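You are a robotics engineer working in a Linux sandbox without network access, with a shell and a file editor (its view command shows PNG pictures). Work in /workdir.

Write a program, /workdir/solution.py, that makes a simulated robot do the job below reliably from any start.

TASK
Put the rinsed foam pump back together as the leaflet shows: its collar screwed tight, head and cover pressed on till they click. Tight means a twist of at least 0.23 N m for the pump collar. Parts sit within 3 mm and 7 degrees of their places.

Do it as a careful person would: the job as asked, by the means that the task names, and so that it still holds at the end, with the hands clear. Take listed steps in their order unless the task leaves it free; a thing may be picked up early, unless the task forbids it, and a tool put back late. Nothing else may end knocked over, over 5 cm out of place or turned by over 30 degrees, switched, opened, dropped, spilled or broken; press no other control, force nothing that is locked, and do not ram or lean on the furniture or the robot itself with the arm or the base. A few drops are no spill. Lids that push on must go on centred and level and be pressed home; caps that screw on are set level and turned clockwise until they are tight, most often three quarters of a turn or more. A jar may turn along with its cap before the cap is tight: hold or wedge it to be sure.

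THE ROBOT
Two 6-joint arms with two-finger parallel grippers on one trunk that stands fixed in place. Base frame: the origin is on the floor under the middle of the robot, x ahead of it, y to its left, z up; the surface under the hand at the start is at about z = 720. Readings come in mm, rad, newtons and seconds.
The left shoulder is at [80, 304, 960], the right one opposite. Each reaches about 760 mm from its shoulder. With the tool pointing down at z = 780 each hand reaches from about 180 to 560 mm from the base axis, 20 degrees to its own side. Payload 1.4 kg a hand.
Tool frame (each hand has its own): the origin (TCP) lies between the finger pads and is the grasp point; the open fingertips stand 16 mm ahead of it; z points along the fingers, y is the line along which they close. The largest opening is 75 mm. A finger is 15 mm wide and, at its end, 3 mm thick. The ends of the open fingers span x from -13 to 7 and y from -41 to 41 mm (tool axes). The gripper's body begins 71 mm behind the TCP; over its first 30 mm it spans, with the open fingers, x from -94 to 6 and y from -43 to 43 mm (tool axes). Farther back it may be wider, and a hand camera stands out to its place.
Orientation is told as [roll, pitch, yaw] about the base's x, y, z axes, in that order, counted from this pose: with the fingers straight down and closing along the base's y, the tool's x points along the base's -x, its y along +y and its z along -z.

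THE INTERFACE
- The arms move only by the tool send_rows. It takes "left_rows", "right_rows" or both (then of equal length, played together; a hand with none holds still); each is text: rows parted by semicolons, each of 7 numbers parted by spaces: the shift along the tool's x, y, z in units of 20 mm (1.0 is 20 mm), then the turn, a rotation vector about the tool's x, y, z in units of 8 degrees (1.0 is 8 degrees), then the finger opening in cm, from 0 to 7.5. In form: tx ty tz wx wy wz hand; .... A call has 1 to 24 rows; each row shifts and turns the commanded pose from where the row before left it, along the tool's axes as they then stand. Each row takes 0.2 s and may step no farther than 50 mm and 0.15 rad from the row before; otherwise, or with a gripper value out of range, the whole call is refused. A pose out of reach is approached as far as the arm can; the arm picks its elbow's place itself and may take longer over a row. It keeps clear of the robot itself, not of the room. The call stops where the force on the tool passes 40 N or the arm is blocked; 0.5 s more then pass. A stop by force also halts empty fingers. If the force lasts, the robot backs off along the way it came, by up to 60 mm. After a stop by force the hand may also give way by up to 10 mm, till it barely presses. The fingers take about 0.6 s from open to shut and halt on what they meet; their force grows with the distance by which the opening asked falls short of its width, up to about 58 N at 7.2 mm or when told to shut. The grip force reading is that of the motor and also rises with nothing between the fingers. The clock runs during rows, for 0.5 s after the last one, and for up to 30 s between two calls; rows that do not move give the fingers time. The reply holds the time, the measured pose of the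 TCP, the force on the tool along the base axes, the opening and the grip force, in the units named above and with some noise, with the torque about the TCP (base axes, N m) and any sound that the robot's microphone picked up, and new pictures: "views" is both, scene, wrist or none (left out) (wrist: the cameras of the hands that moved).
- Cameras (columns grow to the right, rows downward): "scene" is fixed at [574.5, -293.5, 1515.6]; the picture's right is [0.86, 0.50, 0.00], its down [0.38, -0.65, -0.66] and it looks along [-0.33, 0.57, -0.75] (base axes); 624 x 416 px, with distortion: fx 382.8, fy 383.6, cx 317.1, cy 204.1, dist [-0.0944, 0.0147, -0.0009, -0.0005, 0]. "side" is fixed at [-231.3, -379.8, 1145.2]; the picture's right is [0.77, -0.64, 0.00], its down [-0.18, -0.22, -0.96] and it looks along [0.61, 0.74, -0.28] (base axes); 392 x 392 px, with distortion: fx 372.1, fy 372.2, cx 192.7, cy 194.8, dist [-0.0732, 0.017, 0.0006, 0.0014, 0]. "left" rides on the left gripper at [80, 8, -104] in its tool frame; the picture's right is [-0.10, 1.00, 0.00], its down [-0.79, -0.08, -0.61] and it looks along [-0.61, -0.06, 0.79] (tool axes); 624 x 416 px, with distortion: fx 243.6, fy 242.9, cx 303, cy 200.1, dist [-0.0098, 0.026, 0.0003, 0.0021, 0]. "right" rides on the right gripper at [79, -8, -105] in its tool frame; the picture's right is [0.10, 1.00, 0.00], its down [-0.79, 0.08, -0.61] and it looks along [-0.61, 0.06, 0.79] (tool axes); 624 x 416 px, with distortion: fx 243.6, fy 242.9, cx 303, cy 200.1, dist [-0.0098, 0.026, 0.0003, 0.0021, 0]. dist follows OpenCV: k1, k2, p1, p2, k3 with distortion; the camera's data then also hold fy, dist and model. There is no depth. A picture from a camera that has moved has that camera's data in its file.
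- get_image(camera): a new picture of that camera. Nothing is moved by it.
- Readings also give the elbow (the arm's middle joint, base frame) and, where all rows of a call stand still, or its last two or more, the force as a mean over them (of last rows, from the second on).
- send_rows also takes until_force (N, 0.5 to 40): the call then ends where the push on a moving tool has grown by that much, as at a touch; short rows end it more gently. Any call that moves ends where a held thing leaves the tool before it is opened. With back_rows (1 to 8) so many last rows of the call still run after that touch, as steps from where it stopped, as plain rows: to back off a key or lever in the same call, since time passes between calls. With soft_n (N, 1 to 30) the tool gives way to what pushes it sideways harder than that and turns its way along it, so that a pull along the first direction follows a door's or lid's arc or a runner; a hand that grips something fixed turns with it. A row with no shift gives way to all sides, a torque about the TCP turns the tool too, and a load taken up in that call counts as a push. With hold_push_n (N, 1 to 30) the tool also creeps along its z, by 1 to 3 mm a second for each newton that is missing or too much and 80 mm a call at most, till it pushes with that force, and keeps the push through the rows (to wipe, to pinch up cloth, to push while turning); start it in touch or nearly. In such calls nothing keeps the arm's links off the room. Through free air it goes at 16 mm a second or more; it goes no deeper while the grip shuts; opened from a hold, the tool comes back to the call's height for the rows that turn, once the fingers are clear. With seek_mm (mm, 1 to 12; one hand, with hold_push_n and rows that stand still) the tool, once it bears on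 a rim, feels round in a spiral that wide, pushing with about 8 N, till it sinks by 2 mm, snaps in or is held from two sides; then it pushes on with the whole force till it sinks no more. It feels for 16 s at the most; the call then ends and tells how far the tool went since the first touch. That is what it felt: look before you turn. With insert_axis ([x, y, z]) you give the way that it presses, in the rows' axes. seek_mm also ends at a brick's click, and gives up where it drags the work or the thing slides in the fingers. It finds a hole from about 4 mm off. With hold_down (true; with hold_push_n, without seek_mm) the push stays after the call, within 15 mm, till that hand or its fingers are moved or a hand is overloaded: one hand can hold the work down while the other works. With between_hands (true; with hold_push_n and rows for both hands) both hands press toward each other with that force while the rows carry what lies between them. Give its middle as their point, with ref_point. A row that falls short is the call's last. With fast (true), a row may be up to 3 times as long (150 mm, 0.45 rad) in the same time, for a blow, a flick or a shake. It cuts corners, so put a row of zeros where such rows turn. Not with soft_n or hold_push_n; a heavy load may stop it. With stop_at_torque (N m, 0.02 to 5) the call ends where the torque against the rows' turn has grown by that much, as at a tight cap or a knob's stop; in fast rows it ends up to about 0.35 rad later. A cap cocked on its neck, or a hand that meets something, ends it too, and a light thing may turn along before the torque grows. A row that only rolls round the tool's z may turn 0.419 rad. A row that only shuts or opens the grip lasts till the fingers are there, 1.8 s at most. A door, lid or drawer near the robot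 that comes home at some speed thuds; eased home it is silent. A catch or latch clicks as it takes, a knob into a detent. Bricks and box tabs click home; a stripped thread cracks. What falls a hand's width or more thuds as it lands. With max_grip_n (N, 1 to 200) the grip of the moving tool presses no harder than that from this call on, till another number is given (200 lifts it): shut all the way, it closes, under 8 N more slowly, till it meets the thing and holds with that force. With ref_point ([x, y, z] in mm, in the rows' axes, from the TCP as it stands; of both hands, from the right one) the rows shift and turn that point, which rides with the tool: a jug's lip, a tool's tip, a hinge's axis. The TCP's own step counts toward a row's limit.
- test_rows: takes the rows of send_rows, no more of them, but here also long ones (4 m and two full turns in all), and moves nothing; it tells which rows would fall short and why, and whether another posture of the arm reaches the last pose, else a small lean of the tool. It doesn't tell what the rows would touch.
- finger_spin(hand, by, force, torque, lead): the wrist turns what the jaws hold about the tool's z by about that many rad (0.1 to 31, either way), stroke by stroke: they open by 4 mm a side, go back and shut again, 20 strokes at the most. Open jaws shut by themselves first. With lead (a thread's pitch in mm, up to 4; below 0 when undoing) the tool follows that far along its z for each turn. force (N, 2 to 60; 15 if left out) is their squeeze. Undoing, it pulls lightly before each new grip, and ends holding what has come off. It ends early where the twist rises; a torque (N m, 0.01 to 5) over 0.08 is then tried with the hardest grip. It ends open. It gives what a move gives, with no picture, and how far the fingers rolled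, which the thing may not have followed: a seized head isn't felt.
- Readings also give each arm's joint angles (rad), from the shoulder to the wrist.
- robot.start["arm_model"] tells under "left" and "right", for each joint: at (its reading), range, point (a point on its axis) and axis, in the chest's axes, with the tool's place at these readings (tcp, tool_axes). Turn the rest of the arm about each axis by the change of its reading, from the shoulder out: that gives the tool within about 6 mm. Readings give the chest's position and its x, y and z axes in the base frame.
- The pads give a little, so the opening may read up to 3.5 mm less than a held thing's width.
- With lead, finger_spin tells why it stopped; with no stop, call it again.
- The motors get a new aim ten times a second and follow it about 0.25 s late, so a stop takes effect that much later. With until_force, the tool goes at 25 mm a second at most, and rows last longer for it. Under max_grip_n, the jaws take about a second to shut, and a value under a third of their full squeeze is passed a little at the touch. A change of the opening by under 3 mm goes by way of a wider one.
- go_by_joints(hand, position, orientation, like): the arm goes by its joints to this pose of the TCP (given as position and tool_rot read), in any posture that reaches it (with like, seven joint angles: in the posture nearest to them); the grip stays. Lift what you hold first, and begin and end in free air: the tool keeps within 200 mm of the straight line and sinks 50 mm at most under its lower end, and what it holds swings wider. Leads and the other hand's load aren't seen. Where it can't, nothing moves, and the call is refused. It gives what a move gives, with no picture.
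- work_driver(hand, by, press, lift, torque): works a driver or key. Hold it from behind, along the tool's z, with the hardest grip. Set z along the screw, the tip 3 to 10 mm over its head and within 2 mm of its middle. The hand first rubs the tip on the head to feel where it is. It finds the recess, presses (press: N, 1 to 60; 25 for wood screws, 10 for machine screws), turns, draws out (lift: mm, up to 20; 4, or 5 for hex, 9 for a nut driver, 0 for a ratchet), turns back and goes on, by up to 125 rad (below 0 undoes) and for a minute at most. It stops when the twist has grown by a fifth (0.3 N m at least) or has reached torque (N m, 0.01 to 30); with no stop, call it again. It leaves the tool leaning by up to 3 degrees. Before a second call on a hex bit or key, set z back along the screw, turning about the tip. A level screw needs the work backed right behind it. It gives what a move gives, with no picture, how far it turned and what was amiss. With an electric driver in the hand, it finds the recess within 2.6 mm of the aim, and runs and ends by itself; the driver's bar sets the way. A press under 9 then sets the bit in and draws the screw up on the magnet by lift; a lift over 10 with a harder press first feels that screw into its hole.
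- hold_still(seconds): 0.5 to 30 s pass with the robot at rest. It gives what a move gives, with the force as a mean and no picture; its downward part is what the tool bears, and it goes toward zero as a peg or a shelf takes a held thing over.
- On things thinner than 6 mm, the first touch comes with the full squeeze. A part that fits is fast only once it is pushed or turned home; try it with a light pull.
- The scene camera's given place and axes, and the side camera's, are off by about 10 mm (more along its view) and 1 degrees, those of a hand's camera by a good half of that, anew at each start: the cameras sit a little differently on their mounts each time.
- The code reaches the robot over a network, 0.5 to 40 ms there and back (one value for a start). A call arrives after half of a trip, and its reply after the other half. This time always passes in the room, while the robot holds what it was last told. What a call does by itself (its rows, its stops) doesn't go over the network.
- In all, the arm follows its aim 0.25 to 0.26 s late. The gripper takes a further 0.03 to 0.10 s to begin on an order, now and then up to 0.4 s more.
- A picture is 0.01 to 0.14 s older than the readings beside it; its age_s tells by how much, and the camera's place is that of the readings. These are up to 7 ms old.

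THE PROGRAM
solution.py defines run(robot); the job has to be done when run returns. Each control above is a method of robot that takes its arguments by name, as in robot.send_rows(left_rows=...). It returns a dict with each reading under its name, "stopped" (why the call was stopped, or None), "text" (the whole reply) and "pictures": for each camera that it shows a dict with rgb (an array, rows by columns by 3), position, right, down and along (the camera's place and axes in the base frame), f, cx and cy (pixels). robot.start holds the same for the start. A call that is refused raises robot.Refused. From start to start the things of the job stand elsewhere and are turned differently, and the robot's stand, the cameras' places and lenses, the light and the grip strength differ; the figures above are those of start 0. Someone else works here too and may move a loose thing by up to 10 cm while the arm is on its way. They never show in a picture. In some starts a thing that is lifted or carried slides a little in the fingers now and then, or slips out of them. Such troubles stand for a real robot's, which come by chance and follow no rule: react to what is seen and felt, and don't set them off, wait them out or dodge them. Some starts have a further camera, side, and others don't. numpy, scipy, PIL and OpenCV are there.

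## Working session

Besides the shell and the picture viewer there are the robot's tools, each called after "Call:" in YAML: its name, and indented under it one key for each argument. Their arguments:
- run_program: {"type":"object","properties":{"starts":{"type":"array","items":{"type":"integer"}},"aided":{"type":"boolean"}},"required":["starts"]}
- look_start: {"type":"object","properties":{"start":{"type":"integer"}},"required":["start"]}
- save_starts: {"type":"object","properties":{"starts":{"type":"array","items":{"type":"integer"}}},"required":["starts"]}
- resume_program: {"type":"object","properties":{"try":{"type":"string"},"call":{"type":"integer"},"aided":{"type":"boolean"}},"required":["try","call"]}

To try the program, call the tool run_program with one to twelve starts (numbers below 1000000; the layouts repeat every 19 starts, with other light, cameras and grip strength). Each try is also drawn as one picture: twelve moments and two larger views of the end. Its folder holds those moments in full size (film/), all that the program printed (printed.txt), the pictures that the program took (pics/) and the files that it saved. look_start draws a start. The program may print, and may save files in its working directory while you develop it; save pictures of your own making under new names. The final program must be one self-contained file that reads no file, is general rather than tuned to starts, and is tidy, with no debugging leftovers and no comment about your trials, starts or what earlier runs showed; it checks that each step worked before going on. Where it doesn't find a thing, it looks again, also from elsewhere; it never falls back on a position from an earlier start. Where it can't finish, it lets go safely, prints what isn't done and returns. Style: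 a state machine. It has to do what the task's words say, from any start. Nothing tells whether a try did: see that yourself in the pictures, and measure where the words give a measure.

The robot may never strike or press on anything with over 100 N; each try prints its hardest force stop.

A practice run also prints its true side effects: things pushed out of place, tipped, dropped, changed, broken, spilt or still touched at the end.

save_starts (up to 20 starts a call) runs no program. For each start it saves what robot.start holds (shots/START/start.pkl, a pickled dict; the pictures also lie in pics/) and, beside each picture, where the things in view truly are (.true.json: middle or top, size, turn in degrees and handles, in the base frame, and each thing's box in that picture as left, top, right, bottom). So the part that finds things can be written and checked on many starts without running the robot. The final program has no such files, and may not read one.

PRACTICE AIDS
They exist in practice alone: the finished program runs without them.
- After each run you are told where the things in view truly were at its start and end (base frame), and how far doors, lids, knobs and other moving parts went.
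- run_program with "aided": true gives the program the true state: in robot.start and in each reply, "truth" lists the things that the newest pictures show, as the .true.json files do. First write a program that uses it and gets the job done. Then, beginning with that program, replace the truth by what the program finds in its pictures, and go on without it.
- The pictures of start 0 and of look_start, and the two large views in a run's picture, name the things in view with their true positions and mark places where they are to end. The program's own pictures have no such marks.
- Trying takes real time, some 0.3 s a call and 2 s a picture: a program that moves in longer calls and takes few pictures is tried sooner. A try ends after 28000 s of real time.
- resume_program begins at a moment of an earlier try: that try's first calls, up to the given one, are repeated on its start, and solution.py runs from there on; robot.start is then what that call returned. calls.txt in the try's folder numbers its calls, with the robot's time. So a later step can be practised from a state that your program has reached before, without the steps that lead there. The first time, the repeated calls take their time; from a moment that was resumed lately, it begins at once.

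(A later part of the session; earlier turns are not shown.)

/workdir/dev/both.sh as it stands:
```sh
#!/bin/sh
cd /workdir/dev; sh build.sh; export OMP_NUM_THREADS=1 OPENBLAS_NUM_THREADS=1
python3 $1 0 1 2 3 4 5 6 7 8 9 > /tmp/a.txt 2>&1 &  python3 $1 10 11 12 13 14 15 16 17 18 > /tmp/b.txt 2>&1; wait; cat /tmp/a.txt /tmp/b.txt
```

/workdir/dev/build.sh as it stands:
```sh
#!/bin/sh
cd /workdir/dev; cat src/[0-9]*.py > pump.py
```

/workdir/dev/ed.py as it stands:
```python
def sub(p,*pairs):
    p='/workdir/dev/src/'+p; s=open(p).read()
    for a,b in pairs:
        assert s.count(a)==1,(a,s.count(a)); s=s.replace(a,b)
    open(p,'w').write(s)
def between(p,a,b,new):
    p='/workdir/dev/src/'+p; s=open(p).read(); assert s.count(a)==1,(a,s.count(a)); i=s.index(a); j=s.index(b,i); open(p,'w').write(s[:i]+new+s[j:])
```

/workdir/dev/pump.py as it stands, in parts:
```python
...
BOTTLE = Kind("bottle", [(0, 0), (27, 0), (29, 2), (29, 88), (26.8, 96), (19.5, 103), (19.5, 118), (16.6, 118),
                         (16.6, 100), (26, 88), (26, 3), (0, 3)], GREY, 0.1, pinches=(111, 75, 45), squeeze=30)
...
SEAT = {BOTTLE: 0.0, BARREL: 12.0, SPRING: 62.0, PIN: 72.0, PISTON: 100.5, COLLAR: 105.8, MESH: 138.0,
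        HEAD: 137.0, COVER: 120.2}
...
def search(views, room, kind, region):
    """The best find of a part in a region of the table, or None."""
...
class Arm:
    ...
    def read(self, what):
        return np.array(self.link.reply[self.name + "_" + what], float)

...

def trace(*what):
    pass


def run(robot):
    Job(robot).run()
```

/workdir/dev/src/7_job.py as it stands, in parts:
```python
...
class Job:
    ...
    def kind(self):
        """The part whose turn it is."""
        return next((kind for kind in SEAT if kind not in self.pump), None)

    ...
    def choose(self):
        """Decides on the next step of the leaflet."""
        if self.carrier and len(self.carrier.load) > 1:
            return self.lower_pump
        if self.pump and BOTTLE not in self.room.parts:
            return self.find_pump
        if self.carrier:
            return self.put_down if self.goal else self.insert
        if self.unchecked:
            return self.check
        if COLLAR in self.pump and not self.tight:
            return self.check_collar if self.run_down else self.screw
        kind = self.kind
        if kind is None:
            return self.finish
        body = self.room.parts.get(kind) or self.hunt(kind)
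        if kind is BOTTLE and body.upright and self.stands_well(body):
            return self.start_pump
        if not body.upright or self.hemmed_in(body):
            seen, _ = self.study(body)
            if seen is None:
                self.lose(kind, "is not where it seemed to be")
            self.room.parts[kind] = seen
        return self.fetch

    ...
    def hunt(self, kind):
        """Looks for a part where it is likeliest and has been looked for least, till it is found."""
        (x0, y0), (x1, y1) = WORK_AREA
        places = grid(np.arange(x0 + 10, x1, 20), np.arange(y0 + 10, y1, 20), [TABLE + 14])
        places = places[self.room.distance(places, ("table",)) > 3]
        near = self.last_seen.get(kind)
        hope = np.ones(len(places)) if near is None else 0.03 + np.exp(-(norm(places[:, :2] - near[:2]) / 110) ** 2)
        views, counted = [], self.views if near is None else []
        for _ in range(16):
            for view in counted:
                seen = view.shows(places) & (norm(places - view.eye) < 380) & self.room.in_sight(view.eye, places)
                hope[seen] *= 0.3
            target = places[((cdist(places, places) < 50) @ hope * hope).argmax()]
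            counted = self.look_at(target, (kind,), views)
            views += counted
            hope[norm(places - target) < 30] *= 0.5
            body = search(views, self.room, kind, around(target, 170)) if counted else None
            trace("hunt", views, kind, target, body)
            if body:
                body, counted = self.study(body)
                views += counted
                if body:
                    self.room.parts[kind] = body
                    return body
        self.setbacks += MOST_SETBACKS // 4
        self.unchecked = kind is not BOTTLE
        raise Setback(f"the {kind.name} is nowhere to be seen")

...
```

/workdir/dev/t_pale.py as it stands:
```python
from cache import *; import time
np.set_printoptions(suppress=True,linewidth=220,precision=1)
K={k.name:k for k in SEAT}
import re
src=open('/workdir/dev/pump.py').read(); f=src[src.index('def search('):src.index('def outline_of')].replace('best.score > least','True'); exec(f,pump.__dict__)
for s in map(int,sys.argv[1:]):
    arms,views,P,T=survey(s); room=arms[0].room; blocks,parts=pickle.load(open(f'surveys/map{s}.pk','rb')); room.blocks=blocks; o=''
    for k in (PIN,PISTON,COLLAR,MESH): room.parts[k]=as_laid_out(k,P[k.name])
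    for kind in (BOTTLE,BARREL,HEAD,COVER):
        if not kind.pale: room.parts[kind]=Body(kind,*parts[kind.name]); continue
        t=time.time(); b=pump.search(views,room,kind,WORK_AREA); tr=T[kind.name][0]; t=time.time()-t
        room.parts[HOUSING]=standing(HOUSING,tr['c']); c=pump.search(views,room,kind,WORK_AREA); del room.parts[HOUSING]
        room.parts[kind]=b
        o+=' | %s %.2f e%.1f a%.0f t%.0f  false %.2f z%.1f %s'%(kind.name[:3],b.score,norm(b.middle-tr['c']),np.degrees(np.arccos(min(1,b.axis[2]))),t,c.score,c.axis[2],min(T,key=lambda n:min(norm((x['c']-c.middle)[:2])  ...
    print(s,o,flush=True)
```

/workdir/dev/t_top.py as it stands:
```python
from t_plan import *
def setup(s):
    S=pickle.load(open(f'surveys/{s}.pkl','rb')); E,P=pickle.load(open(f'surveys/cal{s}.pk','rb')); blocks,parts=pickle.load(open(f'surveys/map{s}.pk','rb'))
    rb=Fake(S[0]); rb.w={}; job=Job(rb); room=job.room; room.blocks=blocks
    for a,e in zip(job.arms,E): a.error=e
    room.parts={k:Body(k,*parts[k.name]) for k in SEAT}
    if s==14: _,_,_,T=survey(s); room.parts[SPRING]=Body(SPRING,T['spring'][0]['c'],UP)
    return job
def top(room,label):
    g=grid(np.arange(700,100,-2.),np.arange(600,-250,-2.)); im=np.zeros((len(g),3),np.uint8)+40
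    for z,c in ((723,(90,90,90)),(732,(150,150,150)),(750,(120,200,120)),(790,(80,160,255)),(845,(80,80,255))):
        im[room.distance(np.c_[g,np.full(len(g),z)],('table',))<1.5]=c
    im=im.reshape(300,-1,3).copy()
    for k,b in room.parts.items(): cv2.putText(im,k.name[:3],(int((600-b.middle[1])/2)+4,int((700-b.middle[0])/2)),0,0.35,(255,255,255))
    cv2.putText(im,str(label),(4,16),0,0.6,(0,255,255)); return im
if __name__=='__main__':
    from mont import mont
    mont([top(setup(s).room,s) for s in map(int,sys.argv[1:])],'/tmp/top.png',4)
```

```bash
cd /workdir/dev; PYTHONPATH=. python3 - <<'E'
from ed import *
sub('7_job.py',
("""        views, counted = [], self.views if near is None else []
        for _ in range(16):
""","""        views, counted = [], self.views if near is None else []
        self.room.clutter = max([kind.height if kind.stands else 2 * kind.radius]
                                + [SEAT[part] + part.height for part in self.pump if kind is BOTTLE])
        for _ in range(16):
"""),
("""                    self.room.parts[kind] = body
                    return body
""","""                    self.room.parts[kind], self.room.clutter = body, 0.0
                    return body
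"""),
("""        \"\"\"Decides on the next step of the leaflet.\"\"\"
""","""        \"\"\"Decides on the next step of the leaflet.\"\"\"
        self.room.clutter = 0.0
"""))
E
time sh both.sh t_pale.py
```

```text
0  | bot 0.66 e3.6 a0 t5  false 0.15 z1.0 cover | cov 0.68 e4.4 a0 t4  false 0.26 z-0.0 holder
1  | bot 0.74 e2.6 a0 t4  false 0.21 z0.0 pin | cov 0.71 e1.1 a0 t3  false 0.39 z0.1 pin
2  | bot 0.76 e3.7 a0 t4  false 0.24 z0.1 pin | cov 0.58 e1.5 a0 t4  false 0.29 z-0.2 pin
3  | bot 0.71 e2.4 a0 t5  false 0.19 z0.1 piston | cov 0.71 e1.5 a0 t4  false 0.37 z-0.0 spring
4  | bot 0.64 e1.5 a0 t5  false 0.29 z-0.0 pin | cov 0.71 e2.0 a0 t4  false 0.25 z0.0 mesh
5  | bot 0.75 e3.2 a0 t4  false 0.38 z0.1 pin | cov 0.72 e0.9 a0 t3  false 0.39 z0.1 pin
6  | bot 0.78 e3.1 a0 t5  false 0.27 z0.0 pin | cov 0.73 e1.3 a0 t4  false 0.26 z0.1 pin
7  | bot 0.54 e2.5 a0 t5  false 0.27 z0.1 pin | cov 0.64 e1.1 a0 t3  false 0.34 z-0.0 pin
8  | bot 0.53 e0.8 a0 t7  false 0.16 z1.0 cover | cov 0.63 e0.6 a0 t4  false 0.39 z-0.1 spring
9  | bot 0.68 e0.6 a0 t4  false 0.31 z0.1 pin | cov 0.65 e2.0 a0 t4  false 0.34 z0.0 pin
10  | bot 0.54 e3.8 a0 t10  false 0.18 z1.0 collar | cov 0.68 e2.6 a0 t4  false 0.35 z-0.0 collar
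11  | bot 0.65 e1.8 a0 t4  false 0.16 z1.0 bottle | cov 0.78 e1.6 a0 t3  false 0.34 z0.0 barrel
12  | bot 0.76 e5.8 a0 t4  false 0.25 z0.1 pin | cov 0.77 e2.0 a0 t4  false 0.32 z0.0 mesh
13  | bot 0.67 e2.9 a0 t5  false 0.30 z-0.0 pin | cov 0.70 e3.1 a0 t4  false 0.33 z-0.0 pin
14  | bot 0.65 e3.2 a0 t5  false 0.15 z1.0 collar | cov 0.60 e2.9 a0 t4  false 0.26 z-0.0 collar
15  | bot 0.52 e2.4 a0 t7  false 0.21 z0.1 pin | cov 0.68 e2.6 a0 t4  false 0.32 z0.0 spring
16  | bot 0.70 e1.6 a0 t5  false 0.30 z0.0 pin | cov 0.60 e0.7 a0 t3  false 0.34 z0.1 pin
17  | bot 0.64 e3.6 a0 t4  false 0.16 z1.0 cover | cov 0.67 e1.8 a0 t4  false 0.28 z0.0 pin
18  | bot 0.78 e2.2 a0 t4  false 0.32 z0.1 pin | cov 0.67 e0.9 a0 t4  false 0.35 z0.0 head
real	3m53.471s
user	7m10.223s
sys	0m2.541s
```

```bash
cd /workdir/dev; time sh both.sh t_dry.py | cut -c1-260
```

```text
0 bot:l p75 o22 a0 l0.1 m1.5 SHIFT | cov:l p33 o22 a0 l0.6 m0.9 | OK calls 345 t36
1 bar:l p110 o22 a0 l1.2 m0.8 | N OK calls 339 t32
2  | N OK calls 342 t35
3 bot:l p111 o22 a0 l0.1 m1.9 SHIFT | N OK calls 348 t41
4 bar:l p60 o22 a0 l1.6 m1.6 SHIFT | col:l p9 o22 a0 l0.5 m1.0 | N OK calls 361 t44
5 col:l p9 o22 a0 l0.6 m0.7 | N OK calls 337 t32
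6 bot:l p111 o22 a0 l0.1 m1.9 SHIFT | bar:l p60 o22 a0 l1.5 m1.2 SHIFT | hea:l p23 o22 a0 l0.3 m0.6 | N OK calls 372 t50
7  | N OK calls 330 t40
8 bot:l p111 o22 a0 l0.1 m1.6 SHIFT | bar:l p110 o22 a0 l1.9 m1.9 SHIFT | OK calls 370 t50
9 bot:l p111 o22 a0 l0.0 m2.0 SHIFT | bar:l p88 o22 a0 l1.5 m1.5 SHIFT | hea:l p23 o22 a0 l0.0 m1.2 | N OK calls 381 t32
10 bot:l p111 o22 a0 l0.9 m0.6 SHIFT | bar:l p110 o22 a0 l1.2 m1.0 | spr:l p32 o22 a-3 l1.8 m0.1 SHIFT | hea:l p23 o22 a0 l0.4 m1.3 | hea:l p23 o22 a0 l0.0 m1.3 | N OK calls 378 t45
11 bot:l p111 o22 a0 l0.0 m1.9 SHIFT | bar:l p110 o22 a0 l1.3 m1.3 | spr:l p32 o22 a0 l0.4 m1.1 | OK calls 347 t43
12 bot:l p45 o22 a0 l0.4 m1.1 SHIFT | bar:l p88 o22 a0 l1.8 m-0.2 SHIFT | hea:l p23 o22 a0 l0.3 m0.6 | N OK calls 382 t48
13 hea:l p23 o22 a0 l0.4 m1.1 | N OK calls 334 t38
14 spr:l p32 o22 a0 l0.0 m-1.8 | N OK calls 343 t41
15 bot:l p111 o22 a0 l0.0 m1.6 SHIFT | mes:l p18 o22 a0 l0.5 m1.0 | N OK calls 358 t41
16 bar:l p88 o22 a0 l1.6 m1.6 SHIFT | hea:l p23 o22 a0 l0.5 m-0.0 | cov:l p33 o22 a0 l0.6 m1.1 | N OK calls 370 t39
17 bot:l p111 o22 a0 l0.0 m2.0 SHIFT | OK calls 350 t42
18 col:l p9 o22 a0 l0.5 m1.0 | hea:l p23 o22 a0 l0.3 m1.2 | N OK calls 342 t34
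real	6m40.264s
user	12m6.111s
sys	0m3.354s
```

```bash
cd /workdir/dev; cp -r src src_v5; cat > final.py <<'E'
"""Writes the single-file program without the tracing."""
import re,ast,sys
s=open('/workdir/dev/pump.py').read()
s=s.replace('def trace(*what):\n    pass\n\n\n','')
s=re.sub(r'^ *trace\(.*\)\n','',s,flags=re.M)
assert not re.search(r'\btrace\(',s); ast.parse(s)
open(sys.argv[1] if len(sys.argv)>1 else '/workdir/solution.py','w').write(s); print(len(s.splitlines()),'lines')
E
python3 final.py /tmp/sol.py; cat ../solution.py
```

```text
2301 lines
import sys; sys.path.insert(0,'/workdir/dev')
from devrun import run
```

Call:
run_program:
  starts: [6,10,12,13,16,17,18]
  aided: true

```text
start 6: the program ran to its end; ended at 1154 s after 711 calls; force stops 0; side effects: none; picture: runs/039_start6/film.png
truly, at the start (base frame, mm): pump bottle middle [354.0, 456.0, 779.0], turned 85.0 degrees; pump barrel middle [504.0, 267.0, 732.0], turned 159.0 degrees; pump spring middle [306.0, 152.0, 738.0], turned 48.0 degrees; valve pin middle [320.0, 335.0, 748.0], turned -90.0 degrees; pump piston middle [439.0, 2.0, 743.0], turned 41.0 degrees; foam mesh middle [411.0, 252.0, 730.0], turned -80.0 degrees; pump collar middle [294.0, 224.0, 735.0], turned 142.0 degrees; pump head middle [328.0, 74.0, 734.0], turned -124.0 degrees; pump cover middle [463.0, 150.0, 747.0], turned 127.0 degrees; parts holder middle [365.0, 335.0, 762.0], turned -90.0 degrees; filter housing middle [305.0, -145.0, 785.0], turned -90.0 degrees; filter housing middle [393.0, -145.0, 785.0], turned -90.0 degrees; filter housing middle [481.0, -145.0, 785.0], turned -90.0 degrees; sediment cartridge middle [305.0, -240.0, 777.0], turned -90.0 degrees; drip grid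 middle [227.0, -200.0, 733.0], turned -90.0 degrees; carbon cartridge middle [393.0, -240.0, 777.0], turned -90.0 degrees
truly, at the end (base frame, mm): pump bottle middle [262.0, 121.0, 779.0], turned -51.0 degrees; pump barrel middle [263.0, 121.0, 789.0], turned -84.0 degrees; pump spring middle [262.0, 120.0, 800.0], turned -65.0 degrees; valve pin middle [263.0, 120.0, 815.0], turned 150.0 degrees; pump piston middle [262.0, 121.0, 844.0], turned -128.0 degrees; foam mesh middle [262.0, 121.0, 868.0], turned -127.0 degrees; pump collar middle [262.0, 121.0, 841.0], turned 99.0 degrees; pump head middle [260.0, 119.0, 872.0], turned -63.0 degrees; pump cover middle [262.0, 121.0, 867.0], turned 27.0 degrees; sediment cartridge middle [305.0, -240.0, 777.0], turned -90.0 degrees; seal ring middle [245.0, -352.0, 734.0], turned -90.0 degrees; carbon cartridge middle [393.0, -240.0, 777.0], turned -90.0 degrees; filter housing middle [305.0, -145.0, 785.0], turned -90.0 degrees; drip grid middle [227.0, -200.0, 733.0], turned -90.0 degrees; seal ring middle [245.0, -440.0, 734.0], turned -90.0 degrees; filter housing middle [393.0, -145.0, 785.0], turned -90.0 degrees
setback: the barrel did not stay as it was put
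setback: the collar is not between the fingers
setback: the mesh is not where it was
The pump is assembled.
END calls 711 pics 114 real 1910 cpu 159 setbacks 3 MB 353

start 10: the program ran to its end; ended at 2221 s after 1028 calls; force stops 0; side effects: none; picture: runs/039_start10/film.png
truly, at the start (base frame, mm): pump bottle middle [584.0, -51.0, 779.0], turned 134.0 degrees; pump barrel middle [464.0, 211.0, 732.0], turned 149.0 degrees; pump spring middle [254.0, 305.0, 727.0], turned 94.0 degrees; valve pin middle [340.0, 318.0, 748.0], turned -90.0 degrees; pump piston middle [405.0, 460.0, 743.0], turned 52.0 degrees; foam mesh middle [421.0, 224.0, 730.0], turned 170.0 degrees; pump collar middle [322.0, 138.0, 735.0], turned 121.0 degrees; pump head middle [503.0, 11.0, 734.0], turned -92.0 degrees; pump cover middle [401.0, 85.0, 747.0], turned -93.0 degrees; seal ring middle [295.0, -352.0, 734.0], turned -90.0 degrees; seal ring middle [295.0, -440.0, 734.0], turned -90.0 degrees; sediment cartridge middle [355.0, -240.0, 777.0], turned -90.0 degrees; seal rest middle [295.0, -440.0, 726.0], turned -90.0 degrees; parts holder middle [385.0, 318.0, 762.0], turned -90.0 degrees; seal ring middle [295.0, -528.0, 734.0], turned -90.0 degrees; carbon cartridge middle [443.0, -240.0, 777.0], turned -90.0 degrees
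truly, at the end (base frame, mm): pump bottle middle [284.0, 14.0, 779.0], turned 48.0 degrees; pump barrel middle [283.0, 14.0, 789.0], turned -100.0 degrees; pump spring middle [254.0, 305.0, 727.0], turned 94.0 degrees; valve pin middle [283.0, 14.0, 805.0], turned -99.0 degrees; pump piston middle [283.0, 15.0, 839.0], turned 76.0 degrees; foam mesh middle [421.0, 224.0, 730.0], turned 170.0 degrees; pump collar middle [313.0, 184.0, 735.0], turned 149.0 degrees; pump head middle [503.0, 11.0, 734.0], turned -92.0 degrees; pump cover middle [401.0, 85.0, 747.0], turned -93.0 degrees; sediment cartridge middle [355.0, -240.0, 777.0], turned -90.0 degrees; seal ring middle [295.0, -352.0, 734.0], turned -90.0 degrees; filter housing middle [355.0, -145.0, 785.0], turned -90.0 degrees; seal ring middle [295.0, -440.0, 734.0], turned -90.0 degrees; parts holder middle [385.0, 318.0, 762.0], turned -90.0 degrees; carbon cartridge middle [443.0, -240.0, 777.0], turned -90.0 degrees; drip grid middle [277.0, -200.0, 733.0], turned -90.0 degrees
setback: the spring is not where it seemed to be
setback: the spring is nowhere to be seen
setback: the collar does not go in
Not done: the collar is not fitted; the mesh is not fitted; the head is not fitted; the co
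END calls 1028 pics 224 real 2468 cpu 452 setbacks 10 MB 428

start 12: the program ran to its end; ended at 1004 s after 590 calls; force stops 0; side effects: none; picture: runs/039_start12/film.png
truly, at the start (base frame, mm): pump bottle middle [390.0, -131.0, 779.0], turned -97.0 degrees; pump barrel middle [403.0, 270.0, 740.0], turned -172.0 degrees; pump spring middle [429.0, 36.0, 738.0], turned 82.0 degrees; valve pin middle [291.0, 238.0, 748.0], turned -91.0 degrees; pump piston middle [292.0, -136.0, 743.0], turned 1.0 degrees; foam mesh middle [205.0, 63.0, 730.0], turned -10.0 degrees; pump collar middle [274.0, 50.0, 735.0], turned -7.0 degrees; pump head middle [342.0, 102.0, 734.0], turned 41.0 degrees; pump cover middle [329.0, -31.0, 747.0], turned -84.0 degrees; filter housing middle [255.0, -245.0, 785.0], turned -90.0 degrees; filter housing middle [343.0, -245.0, 785.0], turned -90.0 degrees; filter housing middle [431.0, -245.0, 785.0], turned -90.0 degrees; parts holder middle [336.0, 237.0, 762.0], turned -91.0 degrees; sediment cartridge middle [255.0, -340.0, 777.0], turned -90.0 degrees; carbon cartridge middle [343.0, -340.0, 777.0], turned -90.0 degrees; ceramic cartridge middle [431.0, -340.0, 777.0], turned -90.0 degrees
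truly, at the end (base frame, mm): pump bottle middle [280.0, 172.0, 779.0], turned -88.0 degrees; pump barrel middle [279.0, 172.0, 789.0], turned 88.0 degrees; pump piston middle [280.0, 172.0, 844.0], turned 70.0 degrees; pump collar middle [280.0, 172.0, 841.0], turned -75.0 degrees; pump head middle [278.0, 169.0, 872.0], turned -26.0 degrees; pump cover middle [280.0, 172.0, 867.0], turned -124.0 degrees; filter housing middle [255.0, -245.0, 785.0], turned -90.0 degrees; sediment cartridge middle [255.0, -340.0, 777.0], turned -90.0 degrees; filter housing middle [343.0, -245.0, 785.0], turned -90.0 degrees; carbon cartridge middle [343.0, -340.0, 777.0], turned -90.0 degrees; drip grid middle [177.0, -300.0, 733.0], turned -90.0 degrees; filter housing middle [431.0, -245.0, 785.0], turned -90.0 degrees; ceramic cartridge middle [431.0, -340.0, 777.0], turned -90.0 degrees; parts holder middle [336.0, 236.0, 762.0], turned -91.0 degrees; seal ring middle [195.0, -452.0, 734.0], turned -90.0 degrees; seal ring middle [195.0, -540.0, 734.0], turned -90.0 degrees
setback: the head's nozzle would be between the fingers
The pump is assembled.
END calls 590 pics 105 real 1349 cpu 149 setbacks 1 MB 337

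start 13: the program ran to its end; ended at 1466 s after 1145 calls; force stops 1, the hardest at 40 N; side effects: none; picture: runs/039_start13/film.png
truly, at the start (base frame, mm): pump bottle middle [230.0, 228.0, 779.0], turned 161.0 degrees; pump barrel middle [400.0, 55.0, 732.0], turned -56.0 degrees; pump spring middle [331.0, 457.0, 738.0], turned 136.0 degrees; valve pin middle [272.0, 333.0, 748.0], turned -86.0 degrees; pump piston middle [331.0, 152.0, 743.0], turned 58.0 degrees; foam mesh middle [339.0, 267.0, 730.0], turned -160.0 degrees; pump collar middle [270.0, 16.0, 735.0], turned 43.0 degrees; pump head middle [218.0, 119.0, 734.0], turned 162.0 degrees; pump cover middle [453.0, 211.0, 747.0], turned -68.0 degrees; parts holder middle [317.0, 336.0, 762.0], turned -86.0 degrees; filter housing middle [305.0, -145.0, 785.0], turned -90.0 degrees; filter housing middle [393.0, -145.0, 785.0], turned -90.0 degrees; filter housing middle [481.0, -145.0, 785.0], turned -90.0 degrees; sediment cartridge middle [305.0, -240.0, 777.0], turned -90.0 degrees; drip grid middle [227.0, -200.0, 733.0], turned -90.0 degrees; carbon cartridge middle [393.0, -240.0, 777.0], turned -90.0 degrees
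truly, at the end (base frame, mm): pump bottle middle [249.0, 210.0, 779.0], turned 180.0 degrees; pump barrel middle [249.0, 210.0, 789.0], turned 21.0 degrees; pump spring middle [250.0, 210.0, 800.0], turned -163.0 degrees; pump piston middle [249.0, 210.0, 844.0], turned 93.0 degrees; pump collar middle [249.0, 210.0, 841.0], turned -31.0 degrees; pump head middle [252.0, 210.0, 872.0], turned 92.0 degrees; pump cover middle [249.0, 210.0, 867.0], turned -38.0 degrees; sediment cartridge middle [305.0, -240.0, 777.0], turned -90.0 degrees; seal ring middle [245.0, -352.0, 734.0], turned -90.0 degrees; carbon cartridge middle [393.0, -240.0, 777.0], turned -90.0 degrees; filter housing middle [305.0, -145.0, 785.0], turned -90.0 degrees; parts holder middle [317.0, 336.0, 762.0], turned -86.0 degrees; seal ring middle [245.0, -440.0, 734.0], turned -90.0 degrees; drip grid middle [227.0, -200.0, 733.0], turned -90.0 degrees; seal rest middle [245.0, -440.0, 726.0], turned -90.0 degrees; filter housing middle [393.0, -145.0, 785.0], turned -90.0 degrees
setback: the barrel does not go in
setback: the barrel does not go in
setback: the barrel does not go in
The pump is assembled.
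END calls 1145 pics 219 real 2258 cpu 177 setbacks 6 MB 348

start 16: the program ran to its end; ended at 1007 s after 608 calls; force stops 0; side effects: none; picture: runs/039_start16/film.png
truly, at the start (base frame, mm): pump bottle middle [396.0, 244.0, 779.0], turned 10.0 degrees; pump barrel middle [430.0, 389.0, 734.0], turned 157.0 degrees; pump spring middle [303.0, 271.0, 738.0], turned 4.0 degrees; valve pin middle [257.0, 349.0, 748.0], turned -89.0 degrees; pump piston middle [281.0, 457.0, 743.0], turned 83.0 degrees; foam mesh middle [297.0, 229.0, 730.0], turned -146.0 degrees; pump collar middle [353.0, -18.0, 735.0], turned -46.0 degrees; pump head middle [226.0, 181.0, 734.0], turned 65.0 degrees; pump cover middle [219.0, 81.0, 747.0], turned -112.0 degrees; filter housing middle [255.0, -145.0, 785.0], turned -90.0 degrees; filter housing middle [343.0, -145.0, 785.0], turned -90.0 degrees; parts holder middle [302.0, 349.0, 762.0], turned -89.0 degrees; filter housing middle [431.0, -145.0, 785.0], turned -90.0 degrees; sediment cartridge middle [255.0, -240.0, 777.0], turned -90.0 degrees; carbon cartridge middle [343.0, -240.0, 777.0], turned -90.0 degrees; drip grid middle [177.0, -200.0, 733.0], turned -90.0 degrees
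truly, at the end (base frame, mm): pump bottle middle [417.0, 222.0, 779.0], turned 100.0 degrees; pump barrel middle [417.0, 223.0, 789.0], turned 144.0 degrees; pump spring middle [417.0, 224.0, 800.0], turned -144.0 degrees; valve pin middle [417.0, 224.0, 815.0], turned -76.0 degrees; pump piston middle [417.0, 223.0, 844.0], turned -89.0 degrees; foam mesh middle [416.0, 223.0, 868.0], turned -68.0 degrees; pump collar middle [417.0, 222.0, 841.0], turned -153.0 degrees; pump head middle [417.0, 226.0, 872.0], turned -178.0 degrees; pump cover middle [417.0, 222.0, 867.0], turned -22.0 degrees; sediment cartridge middle [255.0, -240.0, 777.0], turned -90.0 degrees; carbon cartridge middle [343.0, -240.0, 777.0], turned -90.0 degrees; parts holder middle [300.0, 349.0, 762.0], turned -89.0 degrees; seal ring middle [195.0, -352.0, 734.0], turned -90.0 degrees; filter housing middle [255.0, -145.0, 785.0], turned -90.0 degrees; filter housing middle [343.0, -145.0, 785.0], turned -90.0 degrees; ceramic cartridge middle [431.0, -240.0, 777.0], turned -90.0 degrees
setback: the piston is not where it was
The pump is assembled.
END calls 608 pics 109 real 1465 cpu 132 setbacks 1 MB 351

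start 17: the program ran to its end; ended at 871 s after 509 calls; force stops 0; side effects: none; picture: runs/039_start17/film.png
truly, at the start (base frame, mm): pump bottle middle [296.0, 210.0, 779.0], turned 71.0 degrees; pump barrel middle [406.0, 444.0, 732.0], turned -48.0 degrees; pump spring middle [228.0, 423.0, 738.0], turned -150.0 degrees; valve pin middle [332.0, 310.0, 748.0], turned -87.0 degrees; pump piston middle [479.0, -18.0, 743.0], turned 152.0 degrees; foam mesh middle [448.0, 440.0, 730.0], turned 50.0 degrees; pump collar middle [383.0, 180.0, 735.0], turned 96.0 degrees; pump head middle [496.0, 212.0, 734.0], turned -9.0 degrees; pump cover middle [344.0, 58.0, 747.0], turned -173.0 degrees; filter housing middle [305.0, -145.0, 785.0], turned -90.0 degrees; filter housing middle [393.0, -145.0, 785.0], turned -90.0 degrees; parts holder middle [377.0, 313.0, 762.0], turned -87.0 degrees; sediment cartridge middle [305.0, -240.0, 777.0], turned -90.0 degrees; filter housing middle [481.0, -145.0, 785.0], turned -90.0 degrees; drip grid middle [227.0, -200.0, 733.0], turned -90.0 degrees; carbon cartridge middle [393.0, -240.0, 777.0], turned -90.0 degrees
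truly, at the end (base frame, mm): pump bottle middle [263.0, 135.0, 779.0], turned 33.0 degrees; pump barrel middle [263.0, 135.0, 789.0], turned -46.0 degrees; pump spring middle [264.0, 135.0, 800.0], turned -103.0 degrees; pump piston middle [263.0, 135.0, 844.0], turned 98.0 degrees; foam mesh middle [263.0, 135.0, 868.0], turned 92.0 degrees; pump collar middle [263.0, 135.0, 841.0], turned -179.0 degrees; pump head middle [266.0, 135.0, 872.0], turned 90.0 degrees; pump cover middle [263.0, 135.0, 867.0], turned -34.0 degrees; sediment cartridge middle [305.0, -240.0, 777.0], turned -90.0 degrees; seal ring middle [245.0, -352.0, 734.0], turned -90.0 degrees; carbon cartridge middle [393.0, -240.0, 777.0], turned -90.0 degrees; filter housing middle [305.0, -145.0, 785.0], turned -90.0 degrees; seal ring middle [245.0, -440.0, 734.0], turned -90.0 degrees; parts holder middle [376.0, 313.0, 762.0], turned -87.0 degrees; seal rest middle [245.0, -440.0, 726.0], turned -90.0 degrees; drip grid middle [227.0, -200.0, 733.0], turned -90.0 degrees
The pump is assembled.
END calls 509 pics 96 real 1256 cpu 126 setbacks 0 MB 347

start 18: the program ran to its end; ended at 918 s after 562 calls; force stops 0; side effects: none; picture: runs/039_start18/film.png
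truly, at the start (base frame, mm): pump bottle middle [318.0, 224.0, 779.0], turned -6.0 degrees; pump barrel middle [417.0, 309.0, 732.0], turned 2.0 degrees; pump spring middle [232.0, 177.0, 738.0], turned -170.0 degrees; valve pin middle [241.0, 338.0, 748.0], turned -108.0 degrees; pump piston middle [386.0, -27.0, 743.0], turned 170.0 degrees; foam mesh middle [412.0, 147.0, 730.0], turned 117.0 degrees; pump collar middle [231.0, -111.0, 735.0], turned 165.0 degrees; pump head middle [217.0, 52.0, 734.0], turned 94.0 degrees; pump cover middle [335.0, 121.0, 747.0], turned -152.0 degrees; parts holder middle [284.0, 324.0, 762.0], turned -108.0 degrees; filter housing middle [255.0, -195.0, 785.0], turned -90.0 degrees; filter housing middle [343.0, -195.0, 785.0], turned -90.0 degrees; filter housing middle [431.0, -195.0, 785.0], turned -90.0 degrees; sediment cartridge middle [255.0, -290.0, 777.0], turned -90.0 degrees; leaflet middle [571.0, 207.0, 853.0], turned -89.0 degrees; carbon cartridge middle [343.0, -290.0, 777.0], turned -90.0 degrees
truly, at the end (base frame, mm): pump bottle middle [321.0, 219.0, 779.0], turned 88.0 degrees; pump barrel middle [322.0, 220.0, 789.0], turned 53.0 degrees; pump spring middle [322.0, 220.0, 800.0], turned 5.0 degrees; valve pin middle [323.0, 220.0, 815.0], turned -95.0 degrees; foam mesh middle [321.0, 219.0, 868.0], turned 28.0 degrees; pump collar middle [321.0, 219.0, 841.0], turned 112.0 degrees; pump head middle [324.0, 219.0, 872.0], turned 64.0 degrees; pump cover middle [321.0, 219.0, 867.0], turned -143.0 degrees; sediment cartridge middle [255.0, -290.0, 777.0], turned -90.0 degrees; carbon cartridge middle [343.0, -290.0, 777.0], turned -90.0 degrees; filter housing middle [255.0, -195.0, 785.0],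 turned -90.0 degrees; filter housing middle [343.0, -195.0, 785.0], turned -90.0 degrees; parts holder middle [284.0, 324.0, 762.0], turned -108.0 degrees; ceramic cartridge middle [431.0, -290.0, 777.0], turned -90.0 degrees; seal ring middle [195.0, -402.0, 734.0], turned -90.0 degrees; drip grid middle [177.0, -250.0, 733.0], turned -90.0 degrees
setback: the head's nozzle would be between the fingers
The pump is assembled.
END calls 562 pics 103 real 1358 cpu 130 setbacks 1 MB 344
```

```bash
cd /workdir/runs; grep -v '^    steer' 039_start10/log.txt | cut -c1-170 | awk 'NR<=150'
```

```text
SURVEY bottle call0 real1 sim0
FETCH bottle call36 real167 sim64
  grip l pinch111 play22 aside0 lean0.90 m0.6 goal [280.  10. 779.] [0. 0. 1.]
  001_pick_bottle l d[-4.2  7.4 -1.7] s0.45 tilt0 T[-9.6 -0.1 -2. ] 0
  002_pick_bottle l d[ 2.1 -0.2  0.4] s0.52 tilt0 T[-7.5 -0.3 -1.6] 0
  gap 38.3 39.2
PUT_DOWN bottle call46 real204 sim110
  003_seen_bottle l d[-7.5 -9.5  1.4] s0.58 tilt0 T[-11.5 -14.5   1.4] 0
  005 study(2) None
setback: the barrel is not where it seemed to be
RECOVER barrel call64 real245 sim143
  006 hunt barrel at [470. 200.] [457.7 209.6 734.2] s0.61 tilt80 T[-6.3 -1.4  2.2] 80 T [464. 211. 732.]
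  008 study(2) [460.2 208.3 733.2] s0.70 tilt80 T[-3.8 -2.7  1.2] 80
  010 study(2) [459.5 207.6 731.1] s0.66 tilt80 T[-4.5 -3.4 -0.9] 80
FETCH barrel call83 real293 sim187
  grip l pinch110 play22 aside0 lean1.20 m1.1 
  011_pick_barrel l d[-1.1  1.3  2.5] s0.70 tilt80 T[-5.6 -2.1  1.6] 80
  012_pick_barrel l d[-0.7 -0.6  0.6] s0.69 tilt80 T[-6.3 -2.7  2.2] 80
  013_pick_barrel l d[ 0.4 -0.3  1.2] s0.64 tilt80 T[-5.9 -3.   3.5] 80
  gap 37.4 38.0
INSERT barrel call100 real320 sim210
  014_cmp_barrel m0.6/0.6/0.6/0.4 foot136.7 d[13.4  7.6] tilt2.4 lift-5.6 bot0.59 bar0.91 T foot135 d[14.  8.] tilt2
  015_cmp_barrel m0.7/0.7/0.7/0.6 foot132.6 d[0.7 0.2] tilt0.9 lift-5.6 bot0.58 bar0.91 T foot131 d[2. 1.] tilt1
  016_cmp_barrel m0.6/0.6/0.6/0.5 foot40.4 d[-0.5  0.6] tilt0.6 lift-4.0 bot0.68 bar0.55 T foot40 d[-1.  1.] tilt0
CHECK barrel call123 real377 sim249
  017_cmp_barrel m0.7/0.8/0.6/0.7 CHECK -0.7 tilt0.5 bot0.81 bar0.88 T 0.0 tilt0
  019 study(2) None
setback: the spring is not where it seemed to be
RECOVER spring call137 real407 sim283
  020 hunt spring at [250. 300.] [247.8 304.2 724.9] s0.65 tilt91 T[-6.2 -0.8 -2.1] 99 T [254. 305. 727.]
  022 study(2) None
  023 hunt spring at [210. 200.] [247.8 303.9 725.7] s0.66 tilt91 T[-6.2 -1.1 -1.3] 99 T [254. 305. 727.]
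  025 study(2) None
  026 hunt spring at [190. 400.] [247.7 304.3 725.4] s0.65 tilt91 T[-6.3 -0.7 -1.6] 99 T [254. 305. 727.]
  028 study(2) None
  029 hunt spring at [330. 400.] [248.7 304.3 725.6] s0.63 tilt87 T[-5.3 -0.7 -1.4] 99 T [254. 305. 727.]
  031 study(2) None
  032 hunt spring at [210. 160.] [248.  304.2 725.4] s0.69 tilt90 T[-6.  -0.8 -1.6] 99 T [254. 305. 727.]
  034 study(2) [250.1 304.  726.3] s0.61 tilt86 T[-3.9 -1.  -0.7] 99
  036 study(2) None
setback: the spring is not where it seemed to be
RECOVER spring call212 real570 sim460
  037 hunt spring at [250. 300.] [247.7 304.3 725.1] s0.63 tilt92 T[-6.3 -0.7 -1.9] 99 T [254. 305. 727.]
  039 study(2) None
  040 hunt spring at [210. 200.] [247.7 304.6 724.8] s0.63 tilt92 T[-6.3 -0.4 -2.2] 99 T [254. 305. 727.]
  042 study(2) None
  043 hunt spring at [190. 400.] [247.9 304.6 725.2] s0.64 tilt92 T[-6.1 -0.4 -1.8] 99 T [254. 305. 727.]
  045 study(2) None
  046 hunt spring at [330. 400.] [248.8 303.5 726.5] s0.65 tilt100 T[-5.2 -1.5 -0.5] 99 T [254. 305. 727.]
  048 study(2) None
  049 hunt spring at [210. 160.] None T [254. 305. 727.]
  050 hunt spring at [330. 440.] [248.1 303.9 726.2] s0.67 tilt89 T[-5.9 -1.1 -0.8] 99 T [254. 305. 727.]
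  052 study(2) None
  053 hunt spring at [170. 440.] [248.2 303.7 726. ] s0.66 tilt92 T[-5.8 -1.3 -1. ] 99 T [254. 305. 727.]
  055 study(2) None
  056 hunt spring at [350. 200.] [248.2 304.3 725.3] s0.82 tilt87 T[-5.8 -0.7 -1.7] 99 T [254. 305. 727.]
  058 study(2) [249.1 304.1 725.9] s0.61 tilt93 T[-4.9 -0.9 -1.1] 99
  060 study(2) None
setback: the spring is not where it seemed to be
RECOVER spring call314 real777 sim707
  061 hunt spring at [250. 300.] [248.1 303.9 725.8] s0.68 tilt90 T[-5.9 -1.1 -1.2] 99 T [254. 305. 727.]
  063 study(2) None
  064 hunt spring at [210. 200.] [248.1 304.6 724.9] s0.64 tilt87 T[-5.9 -0.4 -2.1] 99 T [254. 305. 727.]
  066 study(2) None
  067 hunt spring at [190. 400.] [248.2 304.5 725.2] s0.64 tilt87 T[-5.8 -0.5 -1.8] 99 T [254. 305. 727.]
  069 study(2) None
  070 hunt spring at [330. 400.] [249.9 304.5 725.4] s0.61 tilt86 T[-4.1 -0.5 -1.6] 99 T [254. 305. 727.]
  072 study(2) None
  073 hunt spring at [210. 160.] [248.1 304.4 725.2] s0.68 tilt93 T[-5.9 -0.6 -1.8] 99 T [254. 305. 727.]
  075 study(2) None
  076 hunt spring at [190. 440.] [248.3 304.5 725.1] s0.68 tilt95 T[-5.7 -0.5 -1.9] 99 T [254. 305. 727.]
  078 study(2) None
  079 hunt spring at [350. 200.] [503.6  18.8 738.3] s0.66 tilt0 T[ 249.6 -286.2   11.3] 99 T [254. 305. 727.]
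  081 study(2) None
  082 hunt spring at [350. 440.] None T [254. 305. 727.]
  083 hunt spring at [170. 160.] [248.3 304.6 724.9] s0.76 tilt86 T[-5.7 -0.4 -2.1] 99 T [254. 305. 727.]
  085 study(2) None
  086 hunt spring at [210. 200.] [248.3 304.4 725.3] s0.84 tilt93 T[-5.7 -0.6 -1.7] 99 T [254. 305. 727.]
  088 study(2) None
  089 hunt spring at [190. 400.] [248.3 304.6 724.9] s0.76 tilt86 T[-5.7 -0.4 -2.1] 99 T [254. 305. 727.]
  091 study(2) None
  091 hunt spring at [330. 140.] None T [254. 305. 727.]
  092 hunt spring at [370. 160.] [248.2 304.4 725.3] s0.84 tilt87 T[-5.8 -0.6 -1.7] 99 T [254. 305. 727.]
  094 study(2) None
  095 hunt spring at [210. 160.] [248.3 303.9 726.1] s0.83 tilt97 T[-5.7 -1.1 -0.9] 99 T [254. 305. 727.]
  097 study(2) None
  098 hunt spring at [190. 120.] [248.3 303.6 726.4] s0.83 tilt89 T[-5.7 -1.4 -0.6] 99 T [254. 305. 727.]
  100 study(2) [249.4 303.8 725.2] s0.62 tilt86 T[-4.6 -1.2 -1.8] 99
  102 study(2) None
setback: the spring is not where it seemed to be
RECOVER spring call493 real1292 sim1177
  103 hunt spring at [250. 300.] [248.1 304.3 725.3] s0.68 tilt89 T[-5.9 -0.7 -1.7] 99 T [254. 305. 727.]
  105 study(2) None
  106 hunt spring at [210. 200.] [248.2 304.2 725.9] s0.68 tilt91 T[-5.8 -0.8 -1.1] 99 T [254. 305. 727.]
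  108 study(2) None
  109 hunt spring at [190. 400.] [249.8 304.4 725.8] s0.66 tilt92 T[-4.2 -0.6 -1.2] 99 T [254. 305. 727.]
  111 study(2) None
  112 hunt spring at [330. 400.] None T [254. 305. 727.]
  113 hunt spring at [190. 440.] [248.1 304.2 725.8] s0.60 tilt89 T[-5.9 -0.8 -1.2] 99 T [254. 305. 727.]
  115 study(2) None
  116 hunt spring at [350. 200.] [248.2 304.  725.9] s0.67 tilt92 T[-5.8 -1.  -1.1] 99 T [254. 305. 727.]
  118 study(2) None
  118 hunt spring at [330. 140.] None T [254. 305. 727.]
  119 hunt spring at [370. 160.] [249.4 304.  725.8] s0.63 tilt92 T[-4.6 -1.  -1.2] 99 T [254. 305. 727.]
  121 study(2) None
  122 hunt spring at [190. 440.] [248.  304.2 725.9] s0.73 tilt92 T[-6.  -0.8 -1.1] 99 T [254. 305. 727.]
  124 study(2) [249.4 303.8 725.4] s0.61 tilt89 T[-4.6 -1.2 -1.6] 99
  126 study(2) None
setback: the spring is not where it seemed to be
RECOVER spring call595 real1535 sim1433
  127 hunt spring at [250. 300.] [247.8 304.3 724.9] s0.70 tilt89 T[-6.2 -0.7 -2.1] 99 T [254. 305. 727.]
  129 study(2) None
  130 hunt spring at [210. 200.] [249.7 304.  725.5] s0.65 tilt91 T[-4.3 -1.  -1.5] 99 T [254. 305. 727.]
  132 study(2) None
  133 hunt spring at [190. 400.] [250.1 304.2 726. ] s0.63 tilt94 T[-3.9 -0.8 -1. ] 99 T [254. 305. 727.]
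  135 study(2) None
  136 hunt spring at [330. 400.] [248.3 304.  725.6] s0.62 tilt89 T[-5.7 -1.  -1.4] 99 T [254. 305. 727.]
  138 study(2) None
  139 hunt spring at [210. 160.] [248.2 304.  725.1] s0.60 tilt89 T[-5.8 -1.  -1.9] 99 T [254. 305. 727.]
  141 study(2) None
  142 hunt spring at [190. 440.] [249.1 300.5 731.1] s0.84 tilt82 T[-4.9 -4.5  4.1] 99 T [254. 305. 727.]
  144 study(2) None
  145 hunt spring at [350. 440.] [248.  303.9 725.3] s0.74 tilt88 T[-6.  -1.1 -1.7] 99 T [254. 305. 727.]
  147 study(2) None
  148 hunt spring at [190. 400.] [249.2 300.1 731.4] s0.84 tilt95 T[-4.8 -4.9  4.4] 99 T [254. 305. 727.]
  150 study(2) None
  151 hunt spring at [210. 200.] [248.1 303.8 725.2] s0.74 tilt88 T[-5.9 -1.2 -1.8] 99 T [254. 305. 727.]
  153 study(2) None
  153 hunt spring at [330. 140.] None T [254. 305. 727.]
  154 hunt spring at [170. 140.] [248.1 303.7 725.7] s0.82 tilt92 T[-5.9 -1.3 -1.3] 99 T [254. 305. 727.]
  156 study(2) None
  157 hunt spring at [330. 400.] [248.4 302.3 727.9] s0.82 tilt85 T[-5.6 -2.7  0.9] 99 T [254. 305. 727.]
  159 study(2) None
  160 hunt spring at [370. 180.] [248.1 303.9 725.7] s0.67 tilt92 T[-5.9 -1.1 -1.3] 99 T [254. 305. 727.]
  162 study(2) None
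  163 hunt spring at [190. 440.] [249.1 301.2 730.3] s0.84 tilt88 T[-4.9 -3.8  3.3] 99 T [254. 305. 727.]
  165 study(2) None
  166 hunt spring at [210. 160.] None T [254. 305. 727.]
  167 hunt spring at [350. 480.] None T [254. 305. 727.]
setback: the spring is nowhere to be seen
RECOVER spring call767 real1975 sim1872
CHECK spring call769 real1979 sim1879
  168_seen_barrel l d[-3.   0.9  0.2] s1.84 tilt0 T[-4.6 -6.1  0.2] 0
  bore 20.0 447.25
  168_peer_spring PEER [-0.7 -1.6  0. ] T[  25.4 -297.1   73. ] 99
FETCH pin call772 real1986 sim1885
  grip l pinch42 play22 aside0 lean0.00 m2.0 
  169_pick_pin l d[ 0.3  0.2 -0. ] s0.73 tilt0 T[-3.1 -2.2 -0. ] 0
  170_pick_pin l d[ 1.1 -0.3 -0.1] s0.54 tilt0 T[-2.  -2.5 -0.1] 0
  gap 5.0 5.2
```

```bash
cd /workdir/runs; grep -v '^    steer' 039_start13/log.txt | cut -c1-150 | awk 'NR<=34'; grep -n 'setback\|RECOVER\|\[[0-9]*\] ' 039_start13/log.txt | cut -c1-170 | head -30
```

```text
SURVEY bottle call0 real1 sim0
FETCH bottle call36 real169 sim59
  grip l pinch111 play22 aside0 lean0.00 m2.0 goal [250. 220. 779.] [0. 0. 1.]
  001_pick_bottle l d[0.1 0.1 1.9] s0.73 tilt0 T[ 2.2 -1.3  4.6] 0
  002_pick_bottle l d[-0.9 -0.7  1.5] s0.66 tilt0 T[ 1.3 -2.   6.1] 0
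  gap 38.5 39.2
PUT_DOWN bottle call51 real205 sim106
  003_seen_bottle l d[-0.9 -0.   0.4] s0.57 tilt0 T[ 0.1 -2.   0.4] 0
  005 study(2) [400.3  55.6 729.6] s0.50 tilt79 T[ 0.3  0.6 -2.4] 80
FETCH barrel call69 real243 sim130
  grip l pinch110 play22 aside0 lean0.90 m1.9 
  006_pick_barrel l d[ 7.7  3.9 -2.3] s0.58 tilt78 T[ 8.1  4.5 -4.6] 80
  007_pick_barrel l d[ 3.   1.7 -0.8] s0.43 tilt78 T[11.1  6.3 -5.4] 80
  gap 36.9 38.0
INSERT barrel call83 real269 sim158
  008_cmp_barrel m0.9/0.8/0.6/0.6 foot146.1 d[ 6.6 -1.4] tilt1.2 lift-4.0 bot0.65 bar0.90 T foot143 d[ 8. -1.] tilt3
  009_cmp_barrel m0.9/0.8/0.6/0.6 foot131.6 d[ 1.2 -1. ] tilt0.9 lift-3.8 bot0.67 bar0.85 T foot128 d[ 1. -1.] tilt2
  010_cmp_barrel m0.9/0.8/0.4/0.5 foot42.4 d[0.8 4.5] tilt1.3 lift-2.9 bot0.73 bar0.79 T foot37 d[0. 3.] tilt2
  caught
  011_cmp_barrel m1.0/0.8/0.4/0.5 foot36.8 d[-0.3 -2.2] tilt0.5 lift-8.0 bot0.78 bar0.74 T foot36 d[-2. -3.] tilt1
  caught
  012_cmp_barrel m1.0/0.8/0.4/0.5 foot39.7 d[ 1.  -0.5] tilt1.1 lift-7.6 bot0.77 bar0.76 T foot39 d[-1. -2.] tilt2
  caught
  013_cmp_barrel m1.0/0.8/0.5/0.5 foot40.8 d[ 0.3 -0.8] tilt0.9 lift-7.6 bot0.78 bar0.82 T foot40 d[-2. -2.] tilt3
  caught
  014_cmp_barrel m1.0/0.8/0.4/0.5 foot40.2 d[ 0.1 -0.8] tilt0.3 lift-8.0 bot0.76 bar0.77 T foot40 d[-2. -3.] tilt4
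  caught
  015_cmp_barrel m1.0/0.8/0.4/0.5 foot40.6 d[ 0.9 -0.7] tilt0.6 lift-7.7 bot0.79 bar0.82 T foot40 d[-2. -2.] tilt4
  caught
  016_cmp_barrel m1.0/0.8/0.4/0.5 foot39.6 d[ 1.2 -1.1] tilt0.5 lift-8.1 bot0.75 bar0.84 T foot40 d[-3. -3.] tilt5
  caught
  017_cmp_barrel m0.9/0.8/0.4/0.5 foot40.7 d[ 0.7 -0.7] tilt0.3 lift-6.7 bot0.71 bar0.91 T foot40 d[-4. -3.] tilt5
  caught
setback: the barrel does not go in
43:setback: the barrel does not go in
44:RECOVER barrel call181 real428 sim261
72:setback: the barrel does not go in
73:RECOVER barrel call281 real572 sim357
101:setback: the barrel does not go in
102:RECOVER barrel call383 real703 sim452
130:setback: the barrel does not go in
131:RECOVER barrel call489 real831 sim553
159:setback: the barrel does not go in
160:RECOVER barrel call591 real992 sim651
161:   [592] heard: thud
189:setback: the barrel does not go in
190:RECOVER barrel call697 real1168 sim753
284:   [1007] stopped in row 1 (left hand): the force on the tool passed its limit at 40 N (the readings are from after the stop); the commanded pose is now the measured 
308:   [1085] heard: snap
322:   [1133] heard: snap
328:END calls 1145 pics 219 real 2258 cpu 177 setbacks 6 MB 348
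```

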